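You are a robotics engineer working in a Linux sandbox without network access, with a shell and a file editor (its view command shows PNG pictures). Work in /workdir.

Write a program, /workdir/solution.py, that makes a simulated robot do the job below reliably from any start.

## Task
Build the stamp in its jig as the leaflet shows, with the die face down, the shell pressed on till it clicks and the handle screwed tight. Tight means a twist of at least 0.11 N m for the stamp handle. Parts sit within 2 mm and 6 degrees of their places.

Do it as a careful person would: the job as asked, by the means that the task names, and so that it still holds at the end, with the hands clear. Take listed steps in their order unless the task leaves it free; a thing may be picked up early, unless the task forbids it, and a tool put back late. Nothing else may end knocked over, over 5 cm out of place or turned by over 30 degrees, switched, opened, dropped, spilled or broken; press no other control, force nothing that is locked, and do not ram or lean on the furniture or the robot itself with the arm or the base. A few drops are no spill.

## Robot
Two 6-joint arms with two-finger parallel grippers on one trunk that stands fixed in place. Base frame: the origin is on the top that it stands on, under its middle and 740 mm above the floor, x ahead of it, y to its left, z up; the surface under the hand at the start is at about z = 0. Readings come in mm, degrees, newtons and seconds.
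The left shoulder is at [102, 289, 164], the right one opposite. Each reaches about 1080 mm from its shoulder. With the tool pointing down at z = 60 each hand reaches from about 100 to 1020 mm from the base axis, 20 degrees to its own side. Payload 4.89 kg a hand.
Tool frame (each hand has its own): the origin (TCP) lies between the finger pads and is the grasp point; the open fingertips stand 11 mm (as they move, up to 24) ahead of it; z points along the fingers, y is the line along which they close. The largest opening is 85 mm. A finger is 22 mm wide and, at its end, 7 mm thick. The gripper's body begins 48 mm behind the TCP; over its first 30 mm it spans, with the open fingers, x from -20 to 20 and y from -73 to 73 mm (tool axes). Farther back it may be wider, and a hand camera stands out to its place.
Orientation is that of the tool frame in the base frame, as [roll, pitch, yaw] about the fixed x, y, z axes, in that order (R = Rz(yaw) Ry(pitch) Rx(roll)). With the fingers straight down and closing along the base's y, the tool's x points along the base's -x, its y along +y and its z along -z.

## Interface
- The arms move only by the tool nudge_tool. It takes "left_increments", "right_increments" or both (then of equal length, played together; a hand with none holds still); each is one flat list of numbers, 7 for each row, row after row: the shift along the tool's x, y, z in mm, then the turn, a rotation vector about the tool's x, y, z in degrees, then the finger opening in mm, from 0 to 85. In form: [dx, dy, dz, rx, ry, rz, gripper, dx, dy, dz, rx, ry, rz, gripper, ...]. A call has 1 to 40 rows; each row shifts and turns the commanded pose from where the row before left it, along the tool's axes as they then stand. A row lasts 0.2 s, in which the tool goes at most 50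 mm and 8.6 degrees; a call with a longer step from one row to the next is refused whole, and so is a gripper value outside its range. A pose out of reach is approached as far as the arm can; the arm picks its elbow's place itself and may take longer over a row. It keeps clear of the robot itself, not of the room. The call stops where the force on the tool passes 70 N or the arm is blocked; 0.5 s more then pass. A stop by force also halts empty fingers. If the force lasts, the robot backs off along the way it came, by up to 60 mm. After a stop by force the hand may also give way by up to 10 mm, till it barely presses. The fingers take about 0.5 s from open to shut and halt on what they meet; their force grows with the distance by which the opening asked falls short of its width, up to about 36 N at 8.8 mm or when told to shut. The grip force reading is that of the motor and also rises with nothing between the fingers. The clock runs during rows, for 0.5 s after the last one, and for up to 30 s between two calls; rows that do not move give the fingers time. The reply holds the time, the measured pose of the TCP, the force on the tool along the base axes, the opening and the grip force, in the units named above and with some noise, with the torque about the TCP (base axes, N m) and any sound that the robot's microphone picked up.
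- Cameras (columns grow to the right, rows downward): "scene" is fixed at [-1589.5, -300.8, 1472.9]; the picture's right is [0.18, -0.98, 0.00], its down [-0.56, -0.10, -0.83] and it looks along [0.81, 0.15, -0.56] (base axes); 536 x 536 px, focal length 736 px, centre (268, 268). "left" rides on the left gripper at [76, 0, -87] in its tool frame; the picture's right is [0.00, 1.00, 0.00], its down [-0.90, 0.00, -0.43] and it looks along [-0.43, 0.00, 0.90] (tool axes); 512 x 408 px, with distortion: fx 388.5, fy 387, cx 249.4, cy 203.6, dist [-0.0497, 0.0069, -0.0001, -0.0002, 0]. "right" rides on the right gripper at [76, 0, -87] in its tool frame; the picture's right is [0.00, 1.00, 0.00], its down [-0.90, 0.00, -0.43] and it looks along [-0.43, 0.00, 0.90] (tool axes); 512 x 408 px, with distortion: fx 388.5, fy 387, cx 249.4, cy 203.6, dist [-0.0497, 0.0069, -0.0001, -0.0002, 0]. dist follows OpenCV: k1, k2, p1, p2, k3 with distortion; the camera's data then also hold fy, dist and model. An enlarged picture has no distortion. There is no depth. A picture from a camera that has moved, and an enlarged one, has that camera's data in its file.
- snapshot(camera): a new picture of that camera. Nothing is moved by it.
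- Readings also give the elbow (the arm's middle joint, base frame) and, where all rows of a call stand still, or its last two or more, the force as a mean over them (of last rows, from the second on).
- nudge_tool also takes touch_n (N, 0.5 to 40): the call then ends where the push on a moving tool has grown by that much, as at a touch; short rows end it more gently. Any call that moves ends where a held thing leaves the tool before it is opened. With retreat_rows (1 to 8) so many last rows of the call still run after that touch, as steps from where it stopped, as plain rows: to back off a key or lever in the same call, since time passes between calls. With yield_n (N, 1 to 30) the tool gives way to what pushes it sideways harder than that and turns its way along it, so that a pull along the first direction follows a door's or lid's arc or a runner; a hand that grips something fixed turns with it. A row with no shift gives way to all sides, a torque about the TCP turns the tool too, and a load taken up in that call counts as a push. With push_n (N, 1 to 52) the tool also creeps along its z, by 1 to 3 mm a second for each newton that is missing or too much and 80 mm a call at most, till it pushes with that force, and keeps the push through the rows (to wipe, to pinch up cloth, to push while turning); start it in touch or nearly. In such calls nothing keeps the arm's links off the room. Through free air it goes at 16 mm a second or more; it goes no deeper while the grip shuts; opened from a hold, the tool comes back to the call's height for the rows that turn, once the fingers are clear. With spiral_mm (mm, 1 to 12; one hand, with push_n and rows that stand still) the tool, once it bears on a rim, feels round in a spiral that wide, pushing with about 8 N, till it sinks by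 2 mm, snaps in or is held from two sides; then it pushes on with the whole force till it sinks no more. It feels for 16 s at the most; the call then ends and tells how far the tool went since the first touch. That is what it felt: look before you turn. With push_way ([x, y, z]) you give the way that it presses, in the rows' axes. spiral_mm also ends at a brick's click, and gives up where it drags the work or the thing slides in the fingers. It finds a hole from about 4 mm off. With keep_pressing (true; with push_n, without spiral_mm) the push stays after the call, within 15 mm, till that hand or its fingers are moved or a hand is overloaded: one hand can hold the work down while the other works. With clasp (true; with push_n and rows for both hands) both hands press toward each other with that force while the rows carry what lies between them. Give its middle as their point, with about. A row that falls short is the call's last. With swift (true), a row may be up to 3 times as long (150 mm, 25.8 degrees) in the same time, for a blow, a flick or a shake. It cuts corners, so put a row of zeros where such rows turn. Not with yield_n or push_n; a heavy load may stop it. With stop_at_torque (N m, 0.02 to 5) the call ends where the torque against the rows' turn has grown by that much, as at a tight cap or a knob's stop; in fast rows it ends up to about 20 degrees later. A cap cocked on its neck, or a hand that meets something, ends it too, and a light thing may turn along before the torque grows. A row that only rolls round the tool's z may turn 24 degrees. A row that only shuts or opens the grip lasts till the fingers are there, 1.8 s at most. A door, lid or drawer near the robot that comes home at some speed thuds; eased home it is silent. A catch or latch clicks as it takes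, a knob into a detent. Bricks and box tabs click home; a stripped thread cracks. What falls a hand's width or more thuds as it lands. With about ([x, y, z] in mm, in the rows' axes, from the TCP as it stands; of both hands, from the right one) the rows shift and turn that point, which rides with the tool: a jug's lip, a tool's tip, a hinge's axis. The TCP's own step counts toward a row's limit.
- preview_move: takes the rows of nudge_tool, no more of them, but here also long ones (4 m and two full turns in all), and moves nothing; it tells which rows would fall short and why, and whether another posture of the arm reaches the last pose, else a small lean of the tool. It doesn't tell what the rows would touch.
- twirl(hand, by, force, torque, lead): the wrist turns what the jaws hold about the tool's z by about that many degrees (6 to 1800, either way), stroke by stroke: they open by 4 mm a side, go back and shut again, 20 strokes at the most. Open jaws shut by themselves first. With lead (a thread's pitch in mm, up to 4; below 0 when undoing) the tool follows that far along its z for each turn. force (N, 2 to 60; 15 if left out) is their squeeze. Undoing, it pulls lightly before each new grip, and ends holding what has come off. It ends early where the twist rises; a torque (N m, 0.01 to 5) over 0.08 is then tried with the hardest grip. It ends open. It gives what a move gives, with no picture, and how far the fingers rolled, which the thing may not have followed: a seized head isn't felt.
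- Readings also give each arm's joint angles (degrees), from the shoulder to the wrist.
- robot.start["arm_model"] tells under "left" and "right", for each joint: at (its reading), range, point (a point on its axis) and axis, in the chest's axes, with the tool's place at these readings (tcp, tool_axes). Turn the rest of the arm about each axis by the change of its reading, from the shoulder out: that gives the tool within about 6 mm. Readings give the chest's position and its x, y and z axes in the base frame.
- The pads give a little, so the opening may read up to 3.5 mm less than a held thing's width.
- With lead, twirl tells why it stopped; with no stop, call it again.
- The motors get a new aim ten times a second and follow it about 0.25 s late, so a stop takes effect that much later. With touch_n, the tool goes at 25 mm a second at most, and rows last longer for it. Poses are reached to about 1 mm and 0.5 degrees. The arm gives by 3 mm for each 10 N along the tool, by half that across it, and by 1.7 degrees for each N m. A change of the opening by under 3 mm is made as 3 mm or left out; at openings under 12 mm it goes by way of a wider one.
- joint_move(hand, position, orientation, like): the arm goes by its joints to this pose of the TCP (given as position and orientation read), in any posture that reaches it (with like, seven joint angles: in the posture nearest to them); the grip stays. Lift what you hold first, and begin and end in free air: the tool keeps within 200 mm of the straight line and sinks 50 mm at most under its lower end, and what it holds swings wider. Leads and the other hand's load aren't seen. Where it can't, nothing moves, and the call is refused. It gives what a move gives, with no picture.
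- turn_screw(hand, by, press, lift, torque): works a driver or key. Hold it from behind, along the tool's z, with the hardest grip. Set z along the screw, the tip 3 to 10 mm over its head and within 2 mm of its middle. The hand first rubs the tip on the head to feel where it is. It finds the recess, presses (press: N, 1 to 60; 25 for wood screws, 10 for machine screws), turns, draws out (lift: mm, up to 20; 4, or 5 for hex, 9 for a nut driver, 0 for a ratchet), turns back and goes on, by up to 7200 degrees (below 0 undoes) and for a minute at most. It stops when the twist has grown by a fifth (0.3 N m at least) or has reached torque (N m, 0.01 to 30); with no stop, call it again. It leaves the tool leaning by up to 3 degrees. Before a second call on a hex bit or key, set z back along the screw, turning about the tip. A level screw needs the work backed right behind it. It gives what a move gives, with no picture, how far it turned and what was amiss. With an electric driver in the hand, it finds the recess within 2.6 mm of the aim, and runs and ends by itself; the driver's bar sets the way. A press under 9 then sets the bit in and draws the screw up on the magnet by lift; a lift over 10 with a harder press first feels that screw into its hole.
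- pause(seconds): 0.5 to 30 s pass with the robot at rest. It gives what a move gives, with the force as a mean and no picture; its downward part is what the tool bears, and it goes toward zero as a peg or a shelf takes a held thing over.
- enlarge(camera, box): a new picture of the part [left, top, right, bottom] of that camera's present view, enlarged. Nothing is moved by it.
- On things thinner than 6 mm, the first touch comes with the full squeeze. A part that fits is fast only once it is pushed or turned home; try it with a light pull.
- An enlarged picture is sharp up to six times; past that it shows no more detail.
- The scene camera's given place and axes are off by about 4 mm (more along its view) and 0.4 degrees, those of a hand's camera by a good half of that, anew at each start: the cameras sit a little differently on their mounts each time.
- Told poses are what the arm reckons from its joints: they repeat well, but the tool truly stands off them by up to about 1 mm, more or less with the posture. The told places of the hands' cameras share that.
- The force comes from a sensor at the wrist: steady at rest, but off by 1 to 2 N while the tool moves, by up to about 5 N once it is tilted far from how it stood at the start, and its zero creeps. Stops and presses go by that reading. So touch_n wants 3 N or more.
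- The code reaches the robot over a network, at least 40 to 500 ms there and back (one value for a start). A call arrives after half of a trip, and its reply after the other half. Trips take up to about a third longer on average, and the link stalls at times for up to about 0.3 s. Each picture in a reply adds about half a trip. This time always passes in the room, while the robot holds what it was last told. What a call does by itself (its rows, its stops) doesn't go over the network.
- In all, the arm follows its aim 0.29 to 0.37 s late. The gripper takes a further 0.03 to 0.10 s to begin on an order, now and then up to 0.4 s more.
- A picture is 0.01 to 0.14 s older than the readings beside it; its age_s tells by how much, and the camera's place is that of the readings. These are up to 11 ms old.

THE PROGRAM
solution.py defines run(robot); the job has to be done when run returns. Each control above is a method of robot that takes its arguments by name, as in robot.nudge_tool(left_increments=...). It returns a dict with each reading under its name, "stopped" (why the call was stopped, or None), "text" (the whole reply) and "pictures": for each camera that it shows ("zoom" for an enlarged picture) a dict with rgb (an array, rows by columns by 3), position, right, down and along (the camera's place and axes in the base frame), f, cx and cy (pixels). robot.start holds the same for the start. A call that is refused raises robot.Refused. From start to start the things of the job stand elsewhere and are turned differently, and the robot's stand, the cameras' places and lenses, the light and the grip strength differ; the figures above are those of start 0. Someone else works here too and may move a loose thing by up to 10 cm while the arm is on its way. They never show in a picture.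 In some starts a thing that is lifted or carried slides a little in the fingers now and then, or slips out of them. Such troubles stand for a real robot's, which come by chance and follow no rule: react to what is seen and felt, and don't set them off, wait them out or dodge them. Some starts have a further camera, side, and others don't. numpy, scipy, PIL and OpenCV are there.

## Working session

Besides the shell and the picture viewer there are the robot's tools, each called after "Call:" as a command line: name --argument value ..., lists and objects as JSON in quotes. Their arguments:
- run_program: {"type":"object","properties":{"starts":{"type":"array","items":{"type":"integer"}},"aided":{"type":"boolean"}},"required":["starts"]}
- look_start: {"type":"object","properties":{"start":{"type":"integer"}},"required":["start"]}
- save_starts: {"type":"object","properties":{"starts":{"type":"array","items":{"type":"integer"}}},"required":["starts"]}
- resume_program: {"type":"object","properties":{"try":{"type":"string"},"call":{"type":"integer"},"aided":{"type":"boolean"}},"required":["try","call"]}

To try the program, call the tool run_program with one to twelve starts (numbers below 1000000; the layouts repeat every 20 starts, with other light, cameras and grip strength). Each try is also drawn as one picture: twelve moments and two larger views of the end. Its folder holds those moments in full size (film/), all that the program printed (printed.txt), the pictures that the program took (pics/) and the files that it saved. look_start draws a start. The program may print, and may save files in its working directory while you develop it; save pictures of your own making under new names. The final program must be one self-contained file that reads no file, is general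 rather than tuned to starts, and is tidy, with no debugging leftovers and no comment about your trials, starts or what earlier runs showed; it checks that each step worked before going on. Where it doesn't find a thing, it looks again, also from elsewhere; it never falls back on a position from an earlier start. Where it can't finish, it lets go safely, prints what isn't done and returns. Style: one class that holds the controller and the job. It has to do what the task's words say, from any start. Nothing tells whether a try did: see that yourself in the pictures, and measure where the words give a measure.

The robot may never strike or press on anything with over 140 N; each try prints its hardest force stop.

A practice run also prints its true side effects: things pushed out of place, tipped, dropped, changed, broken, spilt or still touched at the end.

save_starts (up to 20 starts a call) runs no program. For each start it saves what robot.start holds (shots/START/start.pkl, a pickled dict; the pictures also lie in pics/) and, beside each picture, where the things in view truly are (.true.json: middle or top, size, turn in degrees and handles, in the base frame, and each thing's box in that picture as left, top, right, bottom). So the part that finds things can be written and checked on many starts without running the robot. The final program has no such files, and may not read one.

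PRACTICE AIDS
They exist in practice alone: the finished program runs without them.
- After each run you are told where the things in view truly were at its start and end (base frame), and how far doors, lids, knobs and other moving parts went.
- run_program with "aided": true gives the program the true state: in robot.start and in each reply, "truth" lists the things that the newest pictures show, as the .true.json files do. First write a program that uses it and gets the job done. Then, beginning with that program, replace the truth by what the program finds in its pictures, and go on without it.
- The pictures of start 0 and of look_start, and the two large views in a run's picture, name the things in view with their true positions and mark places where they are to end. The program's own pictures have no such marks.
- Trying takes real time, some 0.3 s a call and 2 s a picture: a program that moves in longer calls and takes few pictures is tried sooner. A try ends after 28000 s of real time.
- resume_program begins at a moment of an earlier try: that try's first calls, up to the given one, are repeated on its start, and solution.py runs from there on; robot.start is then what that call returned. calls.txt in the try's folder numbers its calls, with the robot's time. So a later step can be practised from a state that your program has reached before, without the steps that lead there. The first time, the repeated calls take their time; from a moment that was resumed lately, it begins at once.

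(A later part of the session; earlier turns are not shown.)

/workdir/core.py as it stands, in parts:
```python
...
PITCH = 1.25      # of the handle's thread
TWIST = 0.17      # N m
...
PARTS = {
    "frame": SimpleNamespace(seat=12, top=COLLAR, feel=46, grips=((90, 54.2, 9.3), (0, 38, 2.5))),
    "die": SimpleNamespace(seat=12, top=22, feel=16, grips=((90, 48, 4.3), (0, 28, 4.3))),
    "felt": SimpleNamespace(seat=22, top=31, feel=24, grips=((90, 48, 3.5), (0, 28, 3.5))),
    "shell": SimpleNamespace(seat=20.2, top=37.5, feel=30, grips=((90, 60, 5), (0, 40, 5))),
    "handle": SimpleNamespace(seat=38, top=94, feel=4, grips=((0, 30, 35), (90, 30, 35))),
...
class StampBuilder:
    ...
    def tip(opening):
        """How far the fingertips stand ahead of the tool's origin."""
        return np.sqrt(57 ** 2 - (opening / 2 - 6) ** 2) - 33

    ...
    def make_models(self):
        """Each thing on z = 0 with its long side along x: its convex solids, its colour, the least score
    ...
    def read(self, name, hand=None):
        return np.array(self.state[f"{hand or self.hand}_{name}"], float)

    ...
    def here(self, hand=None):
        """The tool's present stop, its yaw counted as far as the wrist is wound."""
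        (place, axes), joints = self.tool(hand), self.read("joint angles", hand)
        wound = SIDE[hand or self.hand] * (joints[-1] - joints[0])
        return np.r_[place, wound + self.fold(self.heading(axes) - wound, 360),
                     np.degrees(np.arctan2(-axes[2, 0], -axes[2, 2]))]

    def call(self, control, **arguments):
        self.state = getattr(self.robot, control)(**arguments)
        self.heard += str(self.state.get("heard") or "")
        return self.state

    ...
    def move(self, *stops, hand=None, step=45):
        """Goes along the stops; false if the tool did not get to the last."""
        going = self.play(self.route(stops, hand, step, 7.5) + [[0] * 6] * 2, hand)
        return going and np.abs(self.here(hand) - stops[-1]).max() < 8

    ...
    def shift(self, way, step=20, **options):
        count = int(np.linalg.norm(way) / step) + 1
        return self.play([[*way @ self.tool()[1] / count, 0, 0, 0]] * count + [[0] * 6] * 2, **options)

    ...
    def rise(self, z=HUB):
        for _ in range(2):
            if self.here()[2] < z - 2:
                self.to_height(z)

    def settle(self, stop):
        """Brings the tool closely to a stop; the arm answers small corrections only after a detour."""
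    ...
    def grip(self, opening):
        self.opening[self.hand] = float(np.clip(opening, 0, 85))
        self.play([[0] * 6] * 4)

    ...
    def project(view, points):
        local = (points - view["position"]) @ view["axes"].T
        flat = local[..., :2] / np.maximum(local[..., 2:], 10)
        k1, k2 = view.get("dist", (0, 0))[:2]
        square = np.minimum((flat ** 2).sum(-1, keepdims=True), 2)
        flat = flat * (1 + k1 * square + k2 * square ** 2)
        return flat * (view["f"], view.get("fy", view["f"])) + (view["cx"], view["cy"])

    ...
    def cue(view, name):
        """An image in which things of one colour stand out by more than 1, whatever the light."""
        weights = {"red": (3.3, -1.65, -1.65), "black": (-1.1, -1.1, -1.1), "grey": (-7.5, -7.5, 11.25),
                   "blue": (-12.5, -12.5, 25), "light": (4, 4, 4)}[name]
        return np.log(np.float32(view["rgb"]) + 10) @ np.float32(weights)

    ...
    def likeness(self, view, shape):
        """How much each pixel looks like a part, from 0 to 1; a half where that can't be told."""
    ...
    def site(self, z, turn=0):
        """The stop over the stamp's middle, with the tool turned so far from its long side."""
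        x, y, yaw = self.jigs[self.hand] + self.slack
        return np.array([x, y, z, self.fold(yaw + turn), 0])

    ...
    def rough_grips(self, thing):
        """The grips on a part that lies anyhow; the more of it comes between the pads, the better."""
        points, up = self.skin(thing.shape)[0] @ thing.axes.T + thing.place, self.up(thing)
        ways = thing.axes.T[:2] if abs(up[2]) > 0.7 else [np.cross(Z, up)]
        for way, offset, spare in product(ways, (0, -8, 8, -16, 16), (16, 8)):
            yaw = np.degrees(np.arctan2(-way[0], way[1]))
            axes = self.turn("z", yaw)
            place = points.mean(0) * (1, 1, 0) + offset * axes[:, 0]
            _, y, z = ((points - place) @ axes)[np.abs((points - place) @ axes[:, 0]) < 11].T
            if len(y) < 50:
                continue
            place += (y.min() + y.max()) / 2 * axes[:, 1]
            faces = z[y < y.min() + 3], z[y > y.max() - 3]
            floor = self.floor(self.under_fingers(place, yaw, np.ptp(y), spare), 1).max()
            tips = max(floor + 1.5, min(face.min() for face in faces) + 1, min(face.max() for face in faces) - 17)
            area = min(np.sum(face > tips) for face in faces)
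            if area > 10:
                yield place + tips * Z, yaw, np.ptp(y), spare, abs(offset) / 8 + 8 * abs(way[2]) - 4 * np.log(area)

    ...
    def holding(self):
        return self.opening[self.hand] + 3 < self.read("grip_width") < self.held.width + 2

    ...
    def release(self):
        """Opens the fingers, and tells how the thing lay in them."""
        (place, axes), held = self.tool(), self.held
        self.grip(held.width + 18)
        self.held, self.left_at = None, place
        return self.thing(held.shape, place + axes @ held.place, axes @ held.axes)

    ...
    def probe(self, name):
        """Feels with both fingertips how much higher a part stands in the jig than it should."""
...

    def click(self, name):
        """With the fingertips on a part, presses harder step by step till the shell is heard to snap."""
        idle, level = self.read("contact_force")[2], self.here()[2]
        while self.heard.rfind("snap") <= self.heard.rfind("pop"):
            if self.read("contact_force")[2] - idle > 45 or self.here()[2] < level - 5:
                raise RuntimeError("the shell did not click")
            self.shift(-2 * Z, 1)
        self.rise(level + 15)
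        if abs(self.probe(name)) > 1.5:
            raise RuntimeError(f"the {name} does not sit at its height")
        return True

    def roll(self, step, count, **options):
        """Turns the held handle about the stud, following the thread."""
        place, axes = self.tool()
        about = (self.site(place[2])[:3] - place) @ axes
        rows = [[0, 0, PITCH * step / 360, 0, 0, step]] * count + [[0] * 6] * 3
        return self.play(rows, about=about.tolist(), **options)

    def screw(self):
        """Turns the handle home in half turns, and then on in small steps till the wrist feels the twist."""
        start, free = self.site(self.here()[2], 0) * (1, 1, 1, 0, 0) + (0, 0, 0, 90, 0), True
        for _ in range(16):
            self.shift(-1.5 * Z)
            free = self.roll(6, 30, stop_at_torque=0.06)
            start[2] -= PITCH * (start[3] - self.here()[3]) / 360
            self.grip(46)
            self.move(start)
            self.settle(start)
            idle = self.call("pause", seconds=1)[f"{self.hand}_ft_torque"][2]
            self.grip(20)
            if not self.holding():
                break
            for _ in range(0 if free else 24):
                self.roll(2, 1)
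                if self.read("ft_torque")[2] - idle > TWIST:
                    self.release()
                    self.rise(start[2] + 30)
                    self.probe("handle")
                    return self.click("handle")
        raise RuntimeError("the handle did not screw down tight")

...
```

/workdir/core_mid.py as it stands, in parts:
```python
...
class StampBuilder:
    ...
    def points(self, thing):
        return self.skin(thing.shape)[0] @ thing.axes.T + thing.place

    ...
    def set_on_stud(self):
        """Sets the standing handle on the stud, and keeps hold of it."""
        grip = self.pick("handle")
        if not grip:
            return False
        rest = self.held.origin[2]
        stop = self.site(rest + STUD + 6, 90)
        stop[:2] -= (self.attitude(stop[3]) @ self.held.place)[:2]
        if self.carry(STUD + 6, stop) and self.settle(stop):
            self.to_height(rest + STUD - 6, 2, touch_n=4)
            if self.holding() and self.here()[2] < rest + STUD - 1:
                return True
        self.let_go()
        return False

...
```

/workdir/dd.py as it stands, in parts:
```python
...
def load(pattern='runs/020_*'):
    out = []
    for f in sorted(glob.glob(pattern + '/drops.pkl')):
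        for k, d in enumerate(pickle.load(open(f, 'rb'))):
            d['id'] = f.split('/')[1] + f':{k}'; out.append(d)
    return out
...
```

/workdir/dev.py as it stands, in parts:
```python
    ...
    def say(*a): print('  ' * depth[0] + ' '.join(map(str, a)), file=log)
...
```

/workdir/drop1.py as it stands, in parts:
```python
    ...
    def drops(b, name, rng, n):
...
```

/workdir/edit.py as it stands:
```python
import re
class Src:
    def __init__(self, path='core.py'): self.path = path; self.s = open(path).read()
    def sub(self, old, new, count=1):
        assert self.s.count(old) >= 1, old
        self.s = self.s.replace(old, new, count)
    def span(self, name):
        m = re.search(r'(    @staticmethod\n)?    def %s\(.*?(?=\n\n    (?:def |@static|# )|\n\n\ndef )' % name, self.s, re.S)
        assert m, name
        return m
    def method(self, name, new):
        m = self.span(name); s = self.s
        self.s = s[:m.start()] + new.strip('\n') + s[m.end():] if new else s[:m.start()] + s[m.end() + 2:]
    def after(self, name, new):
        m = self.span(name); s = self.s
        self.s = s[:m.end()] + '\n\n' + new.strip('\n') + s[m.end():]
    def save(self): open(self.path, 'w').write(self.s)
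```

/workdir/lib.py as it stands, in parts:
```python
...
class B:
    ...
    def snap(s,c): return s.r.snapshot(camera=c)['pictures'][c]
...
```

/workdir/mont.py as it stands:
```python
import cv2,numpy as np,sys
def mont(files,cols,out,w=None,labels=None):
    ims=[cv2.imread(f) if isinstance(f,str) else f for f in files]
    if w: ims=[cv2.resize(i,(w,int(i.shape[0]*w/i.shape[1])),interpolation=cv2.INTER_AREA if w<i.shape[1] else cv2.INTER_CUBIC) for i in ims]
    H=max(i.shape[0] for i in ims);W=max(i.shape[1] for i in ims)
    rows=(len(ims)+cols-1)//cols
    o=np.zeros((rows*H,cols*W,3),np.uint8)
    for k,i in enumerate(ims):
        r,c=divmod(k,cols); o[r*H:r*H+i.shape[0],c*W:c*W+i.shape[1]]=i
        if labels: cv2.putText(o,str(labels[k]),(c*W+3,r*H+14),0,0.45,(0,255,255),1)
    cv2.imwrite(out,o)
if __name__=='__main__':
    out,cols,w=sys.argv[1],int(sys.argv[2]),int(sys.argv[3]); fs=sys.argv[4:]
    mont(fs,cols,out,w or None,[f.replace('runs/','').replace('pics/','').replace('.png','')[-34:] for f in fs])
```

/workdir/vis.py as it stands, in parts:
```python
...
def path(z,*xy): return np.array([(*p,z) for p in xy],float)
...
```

View /workdir/runs/022_start11/film.png

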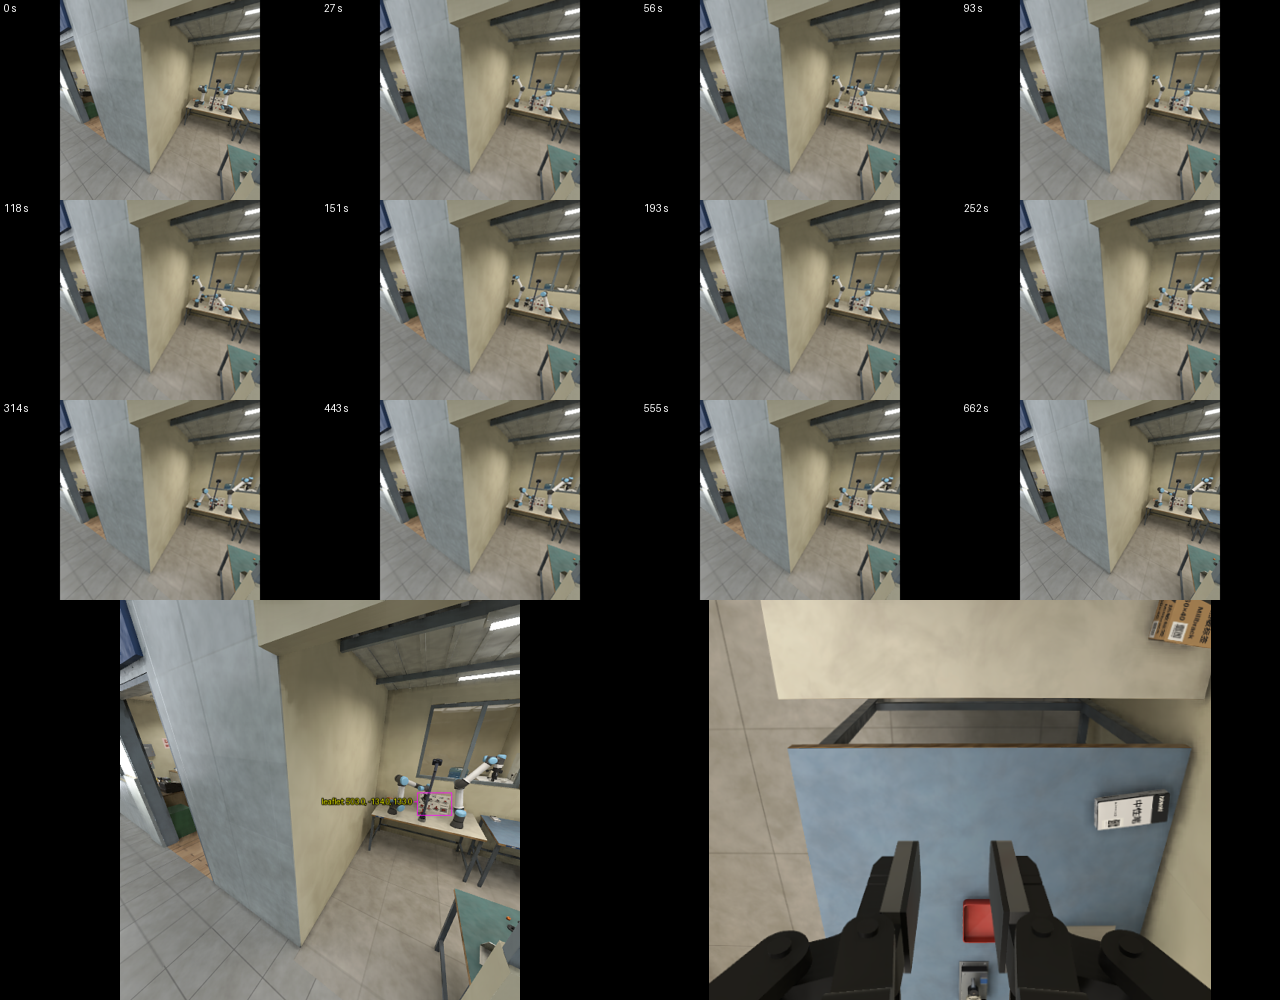

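```bash
cd /workdir && cat > /tmp/e3.py <<'EOF'
import sys; sys.path.insert(0, '/workdir')
from edit import Src
S = Src()
S.sub('''            place = points.mean(0) * (1, 1, 0) + offset * axes[:, 0]
''', '''            across = points @ axes[:, 1]
            widest = np.mean([points[side > side.max() - 3].mean(0) for side in (across, -across)], 0)
            place = widest * (1, 1, 0) + offset * axes[:, 0]
''')
S.method('screw', '''
    def twist(self):
        return np.mean([self.call("pause", seconds=0.5)[f"{self.hand}_ft_torque"][2] for _ in range(5)])

    def tighten(self):
        """Takes the handle and turns it in small steps till the wrist feels the twist; false if it turns freely."""
        idle = self.twist()
        self.grip(20)
        for step in range(24):
            self.roll(2, 1)
            twist = self.twist() - idle
            if twist > TWIST or step > 2 and twist < 0.04:
                break
        return twist > TWIST

    def screw(self):
        """Turns the held handle home in half turns, and tightens it."""
        start = np.r_[self.site(self.here()[2])[:3], 90, 0]
        for _ in range(16):
            self.shift(-1.5 * Z)
            free = self.roll(6, round((self.here()[3] + 90) / 6), stop_at_torque=0.08)
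            start[2] -= PITCH * (start[3] - self.here()[3]) / 360
            self.grip(46)
            self.move(start)
            self.settle(start)
            if not free and self.tighten():
                self.release()
                self.rise(start[2] + 30)
                return self.click("handle")
            self.grip(20)
            if not self.holding():
                break
        raise RuntimeError("the handle did not screw down tight")
''')
S.method('click', '''
    def click(self, name):
        """Presses on a part, harder step by step, till the shell has snapped; then checks the part's height."""
        level = PARTS[name].top + self.tip(PARTS[name].feel)
        while self.heard.rfind("snap") <= self.heard.rfind("pop"):
            if self.here()[2] > level + 5:
                self.probe(name)
            idle = self.read("contact_force")[2]
            self.shift(-2 * Z, 1)
        return True
''')
S.method('click', '''
    def snapped(self):
        return self.heard.rfind("snap") > self.heard.rfind("pop")

    def click(self, name):
        """With the fingertips on a part, presses harder step by step till the shell is heard to snap."""
        idle, level = self.read("contact_force")[2], self.here()[2]
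        while not self.snapped():
            if self.read("contact_force")[2] - idle > 45 or self.here()[2] < level - 5:
                raise RuntimeError("the shell did not click")
            self.shift(-2 * Z, 1)
        self.rise(level + 15)
        if abs(self.probe(name)) > 1.5:
            raise RuntimeError(f"the {name} does not sit at its height")
        return True
''')
S.sub('''                self.rise(start[2] + 30)
                return self.click("handle")''', '''                self.rise(start[2] + 30)
                self.probe("handle")
                return self.click("handle")''')
S.method('snapped', '')
S.sub('while not self.snapped():', 'while self.heard.rfind("snap") <= self.heard.rfind("pop"):')
S.save()
EOF
python3 /tmp/e3.py && cat > drop2.py <<'EOF'


# ---------------- development experiment: the fingers are opened on purpose during some carries ----------------
def experiment(b, truth, say):
    rng = np.random.default_rng(int(b.robot.start['pictures']['left']['rgb'].sum()) % 100003 + SEED)
    left = dict(DROPS); S = StampBuilder
    insert0, play0 = b.insert, b.play
    armed = [None]
    def insert(name):
        if left.get(name, 0) > 0:
            left[name] -= 1; armed[0] = rng.choice([rng.uniform(0, 15), rng.uniform(10, 50), rng.uniform(30, 95)])
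        return insert0(name)
    def play(rows, hand=None, **o):
        if armed[0] is None or len(rows) < 5 or o or np.abs(np.array(rows)[:, :2]).sum() < 25: return play0(rows, hand, **o)
        togo = np.cumsum(np.linalg.norm(np.array(rows)[::-1, :2], axis=1))[::-1]
        k = int(np.argmax(togo <= armed[0])); k = max(k - 1, 0)
        R = np.array(rows)
        if armed[0] < 15: R[max(k - 1, 0), :2] += rng.normal(0, 2.5, 2); R[max(k - 1, 0), 5] *= 0.5
        say('DROP', b.held.shape, 'at', round(armed[0]), 'row', k, 'of', len(rows)); armed[0] = None
        flat = [float(v) for i, r in enumerate(R[:40]) for v in (*r, b.opening[b.hand] if i < k else b.held.width + 8)]
        b.call('nudge_tool', **{f'{b.hand}_increments': flat})
        return False
    b.insert, b.play = insert, play
EOF
(cat core.py; echo "SEED = 0; DROPS = dict(frame=2, die=2, felt=1, shell=2, handle=1)"; cat drop2.py dev.py) > solution.py; python3 -c "import core"
cat > lg.sh <<'EOF'
#!/bin/bash
# compact log: lg.sh RUN
grep -vE "swing_to|^ *(spot|search|<search|roll|<roll|settle|<settle|look_at|<look_at -> <|choose_grip|<choose_grip|seize\(|probe\(|<pick|<insert|set_down|<install|free_spot|<free_spot|carry\(|<carry -> True|<seize -> True|seated\(|insert\(|click|calibrate|<calibrate|fit |put_right\()|changed by as much|torque grew" $1/log.txt | sed -e 's/^ *//' -e 's/shape=//g' -e 's/place=//g' -e 's/nudge_tool //' -e 's/ @\[[^]]*\] w=[0-9.]*//' -e 's/ t=[0-9.]*//' | cut -c1-${2:-150}
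EOF
```

```text
(no output)
```

Call:
run_program --starts '[2,4,5,6,8,9]' --aided true

```text
start 2: the program ran to its end; ended at 1193 s after 645 calls; force stops 0; side effects: none; picture: runs/023_start2/film.png
truly, at the start (base frame, mm): stamp frame middle [364.0, -183.0, 8.0], turned -37.0 degrees; stamp die middle [219.0, 137.0, 5.0], turned -94.0 degrees; ink felt middle [295.0, 175.0, 5.0], turned 61.0 degrees; stamp shell middle [206.0, 12.0, 14.0], turned -12.0 degrees; stamp handle middle [223.0, -155.0, 14.0], turned 115.0 degrees; leaflet middle [635.0, -72.0, 133.0], turned -86.0 degrees; box of label rolls middle [700.0, -550.0, 31.0], turned -97.0 degrees; pack of photo paper middle [662.0, 557.0, 39.0], turned -93.0 degrees
truly, at the end (base frame, mm): stamp frame middle [340.0, 0.0, 20.0], turned 89.0 degrees; stamp die middle [340.0, 0.0, 17.0], turned 89.0 degrees; ink felt middle [340.0, 0.0, 27.0], turned 89.0 degrees; stamp shell middle [340.0, 0.0, 33.0], turned -91.0 degrees; stamp handle middle [340.0, 0.0, 66.0], turned 20.0 degrees; leaflet middle [635.0, -72.0, 133.0], turned -86.0 degrees
The stamp is built.

start 4: the program ran to its end; ended at 874 s after 501 calls; force stops 0; side effects: none; picture: runs/023_start4/film.png
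truly, at the start (base frame, mm): stamp frame middle [230.0, 94.0, 8.0], turned 131.0 degrees; stamp die middle [418.0, -46.0, 5.0], turned -133.0 degrees; ink felt middle [202.0, 210.0, 5.0], turned -12.0 degrees; stamp shell middle [222.0, -88.0, 14.0], turned -59.0 degrees; stamp handle middle [322.0, -245.0, 14.0], turned 172.0 degrees; leaflet middle [626.0, 32.0, 133.0], turned -86.0 degrees
truly, at the end (base frame, mm): stamp frame middle [341.0, 50.0, 20.0], turned 90.0 degrees; stamp die middle [341.0, 50.0, 17.0], turned 90.0 degrees; ink felt middle [341.0, 50.0, 27.0], turned -90.0 degrees; stamp shell middle [199.0, 76.0, 13.0], turned 0.0 degrees; stamp handle middle [322.0, -245.0, 14.0], turned 172.0 degrees; leaflet middle [626.0, 32.0, 133.0], turned -86.0 degrees
Not done: shell, handle (the shell would not go into its place).

start 5: the program ran to its end; ended at 219 s after 140 calls; force stops 0; side effects: none; picture: runs/023_start5/film.png
truly, at the start (base frame, mm): stamp frame middle [128.0, 130.0, 8.0], turned -45.0 degrees; stamp die middle [174.0, 46.0, 5.0], turned -138.0 degrees; ink felt middle [336.0, 142.0, 5.0], turned 155.0 degrees; stamp shell middle [146.0, -47.0, 14.0], turned 97.0 degrees; stamp handle middle [325.0, -167.0, 14.0], turned 134.0 degrees; leaflet middle [607.0, -75.0, 133.0], turned -95.0 degrees; pack of photo paper middle [612.0, 557.0, 39.0], turned -93.0 degrees
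truly, at the end (base frame, mm): stamp frame middle [168.0, 169.0, 8.0], turned -45.0 degrees; stamp die middle [174.0, 46.0, 5.0], turned -138.0 degrees; ink felt middle [336.0, 142.0, 5.0], turned 155.0 degrees; stamp shell middle [146.0, -47.0, 14.0], turned 97.0 degrees; stamp handle middle [325.0, -167.0, 14.0], turned 134.0 degrees; leaflet middle [607.0, -75.0, 133.0], turned -95.0 degrees
Not done: frame, die, felt, shell, handle (the frame is out of reach).

start 6: the program ran to its end; ended at 1144 s after 555 calls; force stops 0; side effects: none; picture: runs/023_start6/film.png
truly, at the start (base frame, mm): stamp frame middle [270.0, -147.0, 8.0], turned 179.0 degrees; stamp die middle [377.0, 198.0, 5.0], turned -58.0 degrees; ink felt middle [131.0, 84.0, 5.0], turned -154.0 degrees; stamp shell middle [392.0, -59.0, 14.0], turned -168.0 degrees; stamp handle middle [381.0, -222.0, 14.0], turned 33.0 degrees; box of label rolls middle [650.0, -550.0, 31.0], turned -97.0 degrees; leaflet middle [592.0, -63.0, 133.0], turned -99.0 degrees
truly, at the end (base frame, mm): stamp frame middle [290.0, -1.0, 20.0], turned -90.0 degrees; stamp die middle [290.0, 0.0, 17.0], turned 90.0 degrees; ink felt middle [291.0, -1.0, 27.0], turned 90.0 degrees; stamp shell middle [179.0, 80.0, 14.0], turned 1.0 degrees; stamp handle middle [381.0, -222.0, 14.0], turned 33.0 degrees; leaflet middle [592.0, -63.0, 133.0], turned -99.0 degrees
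Not done: shell, handle (the shell would not go into its place).

start 8: the program ran to its end; ended at 728 s after 494 calls; force stops 0; side effects: none; picture: runs/023_start8/film.png
truly, at the start (base frame, mm): stamp frame middle [287.0, 76.0, 8.0], turned -22.0 degrees; stamp die middle [382.0, 69.0, 5.0], turned -30.0 degrees; ink felt middle [326.0, 143.0, 5.0], turned 154.0 degrees; stamp shell middle [466.0, 17.0, 14.0], turned 171.0 degrees; stamp handle middle [262.0, -160.0, 14.0], turned -12.0 degrees; leaflet middle [638.0, -168.0, 133.0], turned -90.0 degrees; pack of photo paper middle [662.0, 507.0, 39.0], turned -93.0 degrees; pack of photo paper middle [660.0, 510.0, 13.0], turned -86.0 degrees
truly, at the end (base frame, mm): stamp frame middle [341.0, -50.0, 20.0], turned 90.0 degrees; stamp die middle [340.0, -51.0, 17.0], turned -90.0 degrees; ink felt middle [326.0, 143.0, 5.0], turned 154.0 degrees; stamp shell middle [466.0, 17.0, 14.0], turned 171.0 degrees; stamp handle middle [262.0, -160.0, 14.0], turned -12.0 degrees; leaflet middle [638.0, -168.0, 133.0], turned -90.0 degrees
Not done: die, felt, shell, handle (the die would not go into its place).

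start 9: the program ran to its end; ended at 712 s after 432 calls; force stops 0; side effects: none; picture: runs/023_start9/film.png
truly, at the start (base frame, mm): stamp frame middle [337.0, 129.0, 8.0], turned -83.0 degrees; stamp die middle [185.0, 45.0, 5.0], turned 167.0 degrees; ink felt middle [467.0, 110.0, 5.0], turned -78.0 degrees; stamp shell middle [370.0, -154.0, 14.0], turned -42.0 degrees; stamp handle middle [235.0, -47.0, 14.0], turned -82.0 degrees; leaflet middle [648.0, 33.0, 133.0], turned -90.0 degrees; box of label rolls middle [700.0, -550.0, 31.0], turned -97.0 degrees; pack of photo paper middle [662.0, 557.0, 39.0], turned -93.0 degrees; pack of photo paper middle [660.0, 560.0, 13.0], turned -86.0 degrees
truly, at the end (base frame, mm): stamp frame middle [340.0, 0.0, 20.0], turned 90.0 degrees; stamp die middle [341.0, 0.0, 20.0], turned -90.0 degrees; ink felt middle [467.0, 110.0, 5.0], turned -78.0 degrees; stamp shell middle [370.0, -154.0, 14.0], turned -42.0 degrees; stamp handle middle [235.0, -47.0, 14.0], turned -82.0 degrees; leaflet middle [648.0, 33.0, 133.0], turned -90.0 degrees
Not done: die, felt, shell, handle (the die is nowhere to be seen).
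```

```bash
cd /workdir && ./lg.sh runs/023_start5 | head -30; echo; ./lg.sh runs/023_start8 | head -75
```

```text
install(frame) #23
pick(<frame [128.8,130.6,0] score=0.85 yaw=135.4>) #35
<seize -> False  
locate(frame,[128.8,130.6,0]) #43
pose <frame [7,0.68,45.4] score=0.41 yaw=-95.7 tilt=74>
pose <frame [5.4,15.9,44.1] score=0.23 yaw=83.9 tilt=113>
<locate -> <frame [7,0.68,45.4] score=0.41 yaw=-95.7 tilt=74> true [168,169,8] y-45.0 t0 
pick(<frame [7,0.68,45.4] score=0.41 yaw=-95.7 tilt=74>) #57
cpu 16.498688018 {'right': array([290.41131222,   0.29570066,  90.31063311]), 'left': array([ 2.90284237e+02, -1.00621423e-01,  8.97362507e+01])}

install(frame) #23
pick(<frame [286.9,74.8,0] score=0.87 yaw=157.7>) #38
DROP frame at 4 row 9 of 12
<carry -> False  
<seated -> False true [335,-36,25] y-80.0 t9 
locate(frame,[326.6,-13.3,55.3]) #51
pose <frame [336.4,-36.9,25.6] score=0.38 yaw=-79.3 tilt=169>
pose <frame [335.2,-35.6,15.9] score=0.51 yaw=100.1 tilt=9>
<locate -> <frame [335.2,-35.6,15.9] score=0.51 yaw=100.1 tilt=9> true [335,-36,25] y-80.0 t9 
pick(<frame [335.2,-35.6,15.9] score=0.51 yaw=100.1 tilt=9>) #67
<set_down -> <frame [199.4,87.3,3.2] yaw=-179.3 tilt=9>  
<put_right -> True true [200,87,8] y1.0 t0 
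pick(<frame [200.5,87.8,0] yaw=-179.3>) #78
DROP frame at 35 row 10 of 15
<carry -> False  
<seated -> False true [269,-14,8] y95.0 t0 
locate(frame,[312.2,-22.4,55.5]) #92
pose <frame [269.5,-13.9,9.6] score=0.51 yaw=95.4 tilt=178>
pose <frame [269.6,-14.1,-1.34] score=0.73 yaw=-84.6>
<locate -> <frame [269.6,-14.1,0] yaw=-84.6> true [269,-14,8] y95.0 t0 
pick(<frame [269.6,-14.1,0] yaw=-84.6>) #108
<probe -> -0.01  
<seated -> True true [340,-50,20] y89.0 t0 
install(die) #129
pick(<die [381.5,68.6,0] score=0.95 yaw=150.4>) #129
DROP die at 3 row 8 of 11
<carry -> False  
<probe -> 17.2  
<seated -> False true [343,-38,30] y-75.0 t34 
locate(die,[354.1,-10.4,61.7]) #144
pose <die [338.1,-44.1,38] score=0.59 yaw=87.5 tilt=137>
pose <die [344.3,-37.9,28.5] score=0.58 yaw=-92.5 tilt=43>
<locate -> <die [344.3,-37.9,28.5] score=0.58 yaw=-92.5 tilt=43> true [343,-38,30] y-75.0 t34 
pick(<die [344.3,-37.9,28.5] score=0.58 yaw=-92.5 tilt=43>) #160
! #166 stopped in row 2 (right hand): the held thing left the tool; the commanded pose is now the measured one  [340.2, -39.5, 51.6] F [-1.5, 1.7, 2.7
<seize -> False  
locate(die,[339.6,-50.3,0,89.4,0]) #204
pose <die [347.2,-38.4,29.1] score=0.51 yaw=98 tilt=43>
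pose <die [341.3,-45,38.2] score=0.52 yaw=-82.9 tilt=135>
<locate -> <die [347.2,-38.4,29.1] score=0.51 yaw=98 tilt=43> true [345,-39,31] y-66.0 t32 
pick(<die [347.2,-38.4,29.1] score=0.51 yaw=98 tilt=43>) #219
<set_down -> <die [200.4,76.3,10.9] yaw=-16.8 tilt=43>  
<put_right -> True true [203,76,5] y-178.0 t0 
pick(<die [199.1,79.3,0] yaw=-16.8>) #230
DROP die at 9 row 13 of 16
<carry -> False  
<probe -> 15.6  
<seated -> False true [326,-37,33] y101.0 t0 
locate(die,[309.4,-20.3,61.9]) #245
pose <die [326.6,-37.3,40] score=0.66 yaw=100.1 tilt=178>
pose <die [326.3,-37.7,27.1] score=0.67 yaw=-79.8 tilt=2>
<locate -> <die [326.3,-37.7,27.1] score=0.67 yaw=-79.8 tilt=2> true [326,-37,33] y101.0 t0 
pick(<die [326.3,-37.7,27.1] score=0.67 yaw=-79.8 tilt=2>) #261
<set_down -> <die [200.3,78.9,-0.48] yaw=0 tilt=2>  
<put_right -> True true [200,79,5] y-180.0 t0 
pick(<die [200.1,79.1,0] yaw=0>) #272
<probe -> 7.3  
<seated -> False true [340,-51,17] y-90.0 t0 
locate(die,[339.2,-50.3,50.2]) #294
pose <die [338.4,-47.8,15.6] score=0.42 yaw=-90 tilt=15>
pose <die [341.9,-47.8,28] score=0.42 yaw=89.9 tilt=165>
<locate -> <die [338.4,-47.8,15.6] score=0.42 yaw=-90 tilt=15> true [340,-51,17] y-90.0 t0 
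pick(<die [338.4,-47.8,15.6] score=0.42 yaw=-90 tilt=15>) #310
locate(die,[339.6,-50.3,0,89.4,0]) #346
pose <die [338.7,-48.7,14.7] score=0.41 yaw=-91.3 tilt=15>
pose <die [342.2,-48.3,26.6] score=0.4 yaw=87.5 tilt=165>
<locate -> <die [338.7,-48.7,14.7] score=0.41 yaw=-91.3 tilt=15> true [340,-51,17] y-90.0 t0 
pick(<die [338.7,-48.7,14.7] score=0.41 yaw=-91.3 tilt=15>) #361
locate(die,[338.7,-48.7,14.7]) #361
pose <die [338.5,-47.8,15.1] score=0.42 yaw=88.9 tilt=15>
pose <die [342.8,-49,29.6] score=0.41 yaw=-89.3 tilt=157>
<locate -> <die [338.5,-47.8,15.1] score=0.42 yaw=88.9 tilt=15> true [340,-51,17] y-90.0 t0 
pick(<die [338.5,-47.8,15.1] score=0.42 yaw=88.9 tilt=15>) #376
locate(die,[339.6,-50.3,0,89.4,0]) #412
pose <die [338.3,-48.2,15.3] score=0.42 yaw=-90.6 tilt=15>
```

```bash
cd /workdir && ./lg.sh runs/023_start9 | sed -n '/install(die/,$p' | grep -v "^pick" | head -50; echo; ./lg.sh runs/023_start4 | sed -n '/install(shell/,$p' | grep -v "^pick"| head -42
```

```text
install(die) #140
DROP die at 64 row 7 of 14
<carry -> False  
<probe -> -2.96  
<seated -> False true [273,21,5] y122.0 t0 
locate(die,[301.9,11.5,61]) #155
pose <die [272.9,20.4,-0.61] score=0.57 yaw=-58.4 tilt=5>
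pose <die [273.5,21.4,12.2] score=0.57 yaw=121.7 tilt=175>
<locate -> <die [273.2,20.8,0] yaw=-58.4> true [273,21,5] y122.0 t0 
<seize -> False  
<seize -> False  
locate(die,[272.9,18.4,0]) #198
pose <die [272.8,19.9,-0.3] score=0.56 yaw=122.5 tilt=12>
pose <die [275.2,21.3,12.3] score=0.56 yaw=-57.5 tilt=168>
<locate -> <die [272.8,19.9,-0.3] score=0.56 yaw=122.5 tilt=12> true [273,21,5] y122.0 t0 
<set_down -> <die [200.4,105.7,-0.28] yaw=-179.8 tilt=12>  
<put_right -> True true [200,106,5] y180.0 t0 
DROP die at 44 row 9 of 15
<carry -> False  
<probe -> -4  
<seated -> False true [250,34,5] y-63.0 t180 
locate(die,[307.5,24.1,58.9]) #240
pose <die [444,91.6,91.3] score=0 yaw=-176.1 tilt=118>
pose <die [434.6,98,83.9] score=0 yaw=3.2 tilt=62>
<locate -> None true [250,34,5] y-63.0 t180 
locate(die,[250.6,32.3,0]) #270
pose <die [354.9,159.1,55.8] score=0 yaw=-23.4 tilt=101>
pose <die [343.8,165.2,53.3] score=0 yaw=156.6 tilt=79>
<locate -> None true [250,34,5] y-63.0 t180 
<probe -> 2.64  
<seated -> False true [341,0,20] y-90.0 t180 
locate(die,[339.8,0.4,50.3]) #300
pose <die [451.4,80,92.5] score=0 yaw=151.4 tilt=122>
pose <die [441.3,85.3,86.5] score=0 yaw=-28.5 tilt=58>
<locate -> None true [341,0,20] y-90.0 t180 
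locate(die,[340.3,0.17,0,-89.6,0]) #352
pose <die [450.7,-125.3,50.4] score=0 yaw=19.3 tilt=105>
pose <die [439.6,-130.9,47.1] score=0 yaw=-160.7 tilt=75>
<locate -> None true [341,0,20] y-90.0 t180 
locate(die,[340.1,0.59,0,-89.2,0]) #416
pose <die [470.6,75.7,82.5] score=0 yaw=-176.1 tilt=63>
pose <die [479.7,70.3,89.6] score=0.23 yaw=6.9 tilt=120>
<locate -> None true [341,0,20] y-90.0 t180 
cpu 83.710934541 {'right': array([ 3.40191649e+02, -1.25785420e-01,  8.99215707e+01]), 'left': array([3.40049941e+02, 2.92351271e-01, 9.02980548e+01])

install(shell) #297
DROP shell at 71 row 4 of 10
<carry -> False  
<seated -> False true [289,-31,14] y-56.0 t0 
locate(shell,[315.1,20.6,62.2]) #311
pose <shell [289.4,-30.1,0.53] score=0.7 yaw=124.1 tilt=1>
pose <shell [289.3,-30.5,16] score=0.67 yaw=-55.9 tilt=179>
<locate -> <shell [289.3,-30.3,0] yaw=124.1> true [289,-31,14] y-56.0 t0 
DROP shell at 55 row 2 of 7
<carry -> False  
<seated -> False true [248,-29,13] y-49.0 t149 
locate(shell,[319.9,17.2,61.5]) #340
pose <shell [252.6,-24.3,24.6] score=0.67 yaw=130.7 tilt=150>
pose <shell [246.6,-29.6,11.2] score=0.65 yaw=-49.4 tilt=30>
<locate -> <shell [246.6,-29.6,11.2] score=0.65 yaw=-49.4 tilt=30> true [248,-29,13] y-49.0 t149 
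<set_down -> <shell [200.5,75.4,11.4] yaw=-0.25 tilt=30>  
<put_right -> True true [200,77,13] y0.0 t149 
<look_at -> None  
locate(shell,[200.5,82.2,0]) #372
pose <shell [200.5,84.1,24.5] score=0.61 yaw=179.7 tilt=149>
pose <shell [200.7,75.6,10.5] score=0.6 yaw=-0.33 tilt=31>
<locate -> <shell [200.7,75.6,10.5] score=0.6 yaw=-0.33 tilt=31> true [200,77,13] y0.0 t149 
<set_down -> <shell [200.8,75.7,10.6] yaw=0.17 tilt=31>  
<put_right -> True true [201,77,13] y0.0 t149 
<look_at -> None  
locate(shell,[200.7,82.5,0]) #404
pose <shell [200.6,84.2,24.6] score=0.62 yaw=179.9 tilt=149>
pose <shell [200.9,75.7,10.5] score=0.59 yaw=-0.23 tilt=31>
<locate -> <shell [200.9,75.7,10.5] score=0.59 yaw=-0.23 tilt=31> true [201,77,13] y0.0 t149 
<set_down -> <shell [200.6,76.9,10.7] yaw=-0.23 tilt=31>  
<put_right -> True true [200,78,13] y0.0 t149 
<look_at -> None  
locate(shell,[200.7,83.8,0]) #436
pose <shell [200.4,85.1,24.8] score=0.61 yaw=179.7 tilt=149>
pose <shell [200.5,76.6,10.8] score=0.6 yaw=-0.38 tilt=31>
<locate -> <shell [200.5,76.6,10.8] score=0.6 yaw=-0.38 tilt=31> true [200,78,13] y0.0 t149 
<set_down -> <shell [200.3,76.5,10.8] yaw=-0.38 tilt=31>  
<put_right -> True true [200,78,13] y0.0 t149 
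<look_at -> None  
locate(shell,[200.4,83.4,0]) #468
pose <shell [200.1,85.3,24.6] score=0.62 yaw=-0.1 tilt=149>
pose <shell [200.3,76.7,10.6] score=0.61 yaw=179.8 tilt=31>
```

```bash
cd /workdir && ls runs/023_start9/ | head -40 | tr '\n' ' '; sed -n '/^install(die/,$p' runs/023_start9/log.txt | grep -A9 "pick(<shape=die place=\[273.2" | grep -v swing | cut -c1-220; python3 - <<'E'
import pickle,glob,cv2,numpy as np,core
from mont import mont
ims=[];labs=[]
for f in ['runs/023_start9/'+n for n in sorted(x.split('/')[-1] for x in glob.glob('runs/023_start9/loc*.pkl'))[2:8]]+sorted(glob.glob('runs/023_start4/loc*.pkl'))[-14:-11]:
    d=pickle.load(open(f,'rb'))[0]; t=[v for k,v in d['truth'].items() if d['name'] in k][0]
    for v in (d['views'][1],d['views'][-1]):
        c=np.clip(core.StampBuilder.project(v,np.array(t['centre'],float)).astype(int),70,(440,335))
        ims.append(v['rgb'][c[1]-70:c[1]+70,c[0]-70:c[0]+70,::-1].copy()); labs.append(f"{f[9:]} t{t['tilt']}")
mont(ims,6,'/tmp/m.png',280,labs)
E
```

```text
calls.txt film film.png fit045.jpg fit054.jpg fit086.jpg fit095.jpg fit127.jpg fit138.jpg fit145.jpg fit175.jpg fit196.jpg fit230.jpg fit289.jpg loc070.jpg loc070.pkl loc111.jpg loc111.pkl loc171.jpg loc171.pkl loc214.jpg loc214.pkl loc256.jpg loc256.pkl loc285.jpg loc285.pkl loc316.jpg loc316.pkl loc367.jpg loc367.pkl loc431.jpg loc431.pkl log.txt pics printed.txt solution.py   pick(<shape=die place=[273.2,20.8,0] yaw=-58.4>) t=292.6 #171
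    choose_grip(<shape=die place=[273.2,20.8,0] yaw=-58.4>) t=292.6 #171
    <choose_grip -> <place=[273.2,20.8,4.3] yaw=31.6 width=48 opening=56 cost=7.9> @[340.9,-0.3,110.7,0.6,0.4] w=85.1  
    look_at(<shape=die place=[273.2,20.8,0] yaw=-58.4>,31.6) t=299.6 #173
      fit <shape=die place=[273,21,0] score=0.8 yaw=-57.7> from [273.2,20.8,0] true [273,21,5] y122.0 t0 #175
    <look_at -> <shape=die place=[273,21,0] score=0.8 yaw=-57.7> @[272.5,21,85.3,31.3,-0] w=85.1  
```

View /tmp/m.png

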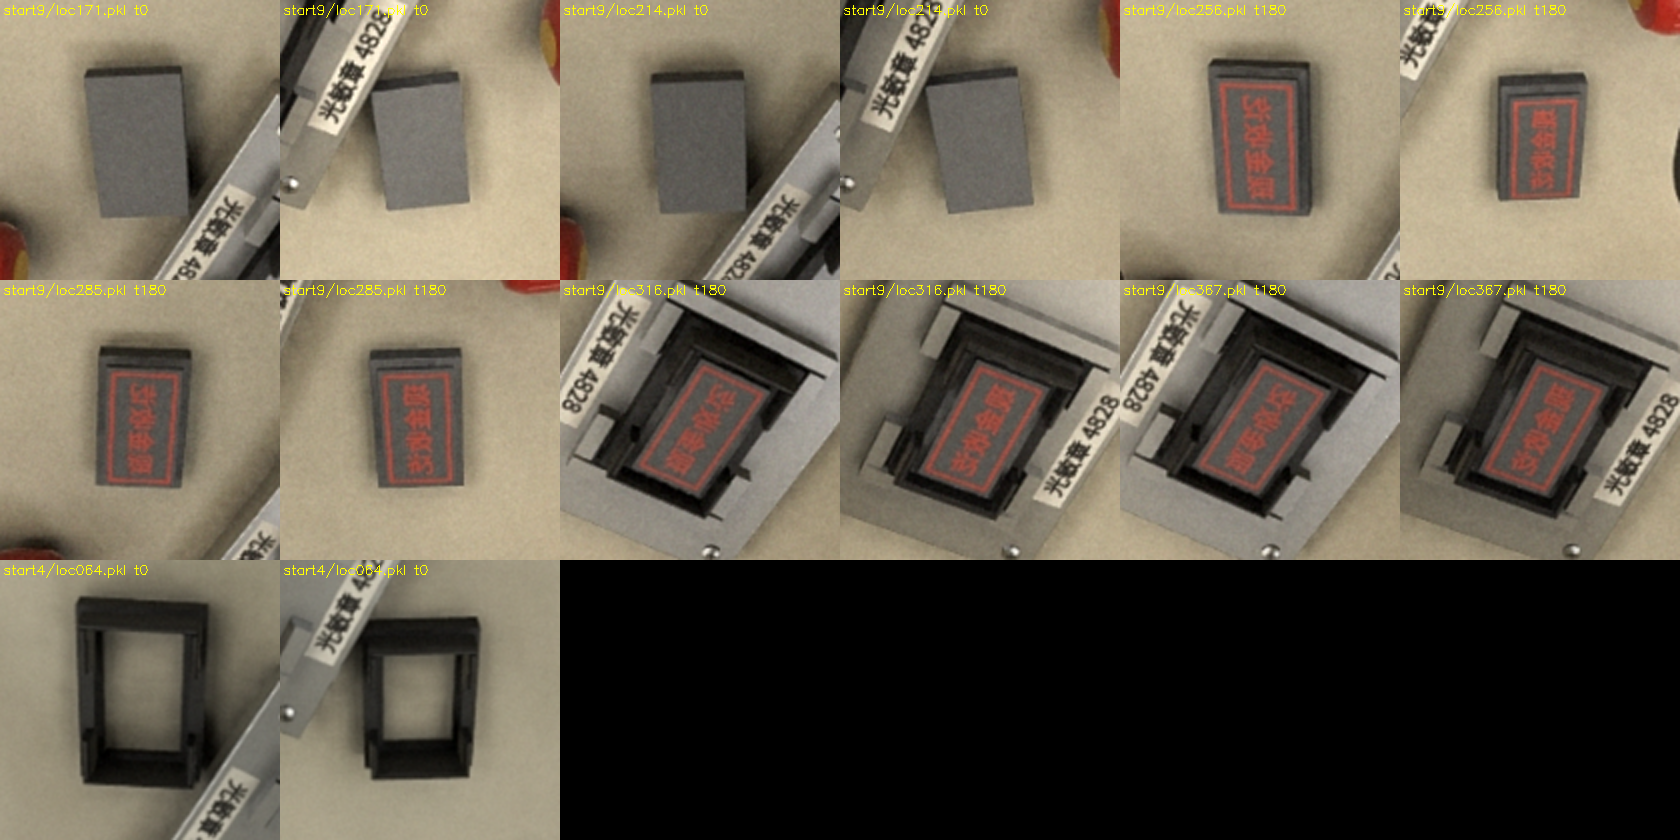

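```bash
cd /workdir && cat > dd.py <<'E'
import pickle, glob, numpy as np, cv2, sys
import core
from core import *
from mont import mont
NAME = {'frame': 'stamp frame', 'die': 'stamp die', 'felt': 'ink felt', 'shell': 'stamp shell', 'handle': 'stamp handle'}
class B(StampBuilder):
    def __init__(self):
        self.models = self.make_models(); self.spread = qmc.Sobol(6, seed=0).random(4096) * 2 - 1
        self.dice = np.random.default_rng(0)
def load(*patterns):
    out = []
    for p in patterns:
        for f in sorted(glob.glob(p + '/drops.pkl') + glob.glob(p + '/loc*.pkl')):
            for k, d in enumerate(pickle.load(open(f, 'rb'))):
                d['id'] = f.split('/')[1].replace('_start', '.') + ':' + (f[-7:-4] if 'loc' in f else str(k))
                d['things'] = {k: v for k, v in d['things'].items() if k != d['name']}
                for t in d['things'].values():
                    if t.shape == 'standing handle': t.shape = 'handle'
                d['true'] = d['truth'].get(NAME[d['name']])
                key = lambda d: (d['id'].split(':')[0], d['name'], d['true'] and tuple(np.round(np.array(d['true']['centre']) / 6)), d['true'] and d['true']['tilt'] // 10)
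                if d['true'] and not any(key(o) == key(d) for o in out): out.append(d)
    return out
def crop(d, v, im, h=70):
    c = np.clip(StampBuilder.project(v, np.array(d['true']['centre'], float)).astype(int), h, (512 - h, 408 - h))
    return im[c[1]-h:c[1]+h, c[0]-h:c[0]+h].copy()
E
python3 - <<'E'
from dd import *
D=load('runs/023_*','runs/020_*'); b=B()
print(len(D)); print([(d['id'],d['name'],d['true']['tilt']) for d in D])
ims=[];labs=[]
for d in D:
    if d['true']['tilt']>100 or d['name']=='shell' and len(ims)<30:
        b.things=d['things']
        v=d['views'][1]; ims.append(crop(d,v,v['rgb'][...,::-1])); labs.append(d['id'])
        ims.append(crop(d,v,cv2.cvtColor(np.uint8(255*b.likeness(v,d['name'])),8))); labs.append('like')
        r=b.cue(v,'red'); r=r-np.median(r)
        ims.append(crop(d,v,cv2.cvtColor(np.uint8(np.clip(r*60+30,0,255)),8))); labs.append('red')
mont(ims,9,'/tmp/m.png',200,labs)
E
```

```text
58
[('023.2:070', 'frame', 18), ('023.2:111', 'frame', 23), ('023.2:173', 'die', 40), ('023.2:215', 'die', 41), ('023.2:273', 'felt', 16), ('023.2:333', 'shell', 0), ('023.2:362', 'shell', 0), ('023.2:392', 'shell', 0), ('023.2:500', 'handle', 86), ('023.4:064', 'frame', 0), ('023.4:122', 'frame', 0), ('023.4:169', 'die', 0), ('023.4:211', 'die', 0), ('023.4:268', 'felt', 21), ('023.4:327', 'shell', 0), ('023.4:356', 'shell', 149), ('023.4:388', 'shell', 149), ('023.4:420', 'shell', 149), ('023.5:057', 'frame', 0), ('023.6:067', 'frame', 9), ('023.6:108', 'frame', 9), ('023.6:142', 'frame', 0), ('023.6:221', 'die', 26), ('023.6:263', 'die', 38), ('023.6:322', 'felt', 41), ('023.6:381', 'shell', 0), ('023.6:410', 'shell', 180), ('023.6:442', 'shell', 179), ('023.6:474', 'shell', 180), ('023.6:538', 'shell', 180), ('023.8:067', 'frame', 9),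 ('023.8:108', 'frame', 0), ('023.8:160', 'die', 34), ('023.8:219', 'die', 32), ('023.8:261', 'die', 0), ('023.8:310', 'die', 0), ('023.9:070', 'frame', 9), ('023.9:111', 'frame', 18), ('023.9:171', 'die', 0), ('023.9:256', 'die', 180), ('023.9:316', 'die', 180), ('020.2:0', 'frame', 0), ('020.2:1', 'frame', 6), ('020.2:2', 'die', 23), ('020.2:3', 'die', 32), ('020.2:4', 'die', 12), ('020.2:5', 'die', 6), ('020.2:6', 'felt', 31), ('020.2:7', 'felt', 16), ('020.2:8', 'shell', 180), ('020.4:0', 'frame', 15), ('020.4:1', 'frame', 0), ('020.4:2', 'die', 0), ('020.4:3', 'die', 49), ('020.4:4', 'die', 14), ('020.5:0', 'frame', 18), ('020.5:1', 'die', 14), ('020.6:0', 'frame', 14)]
```

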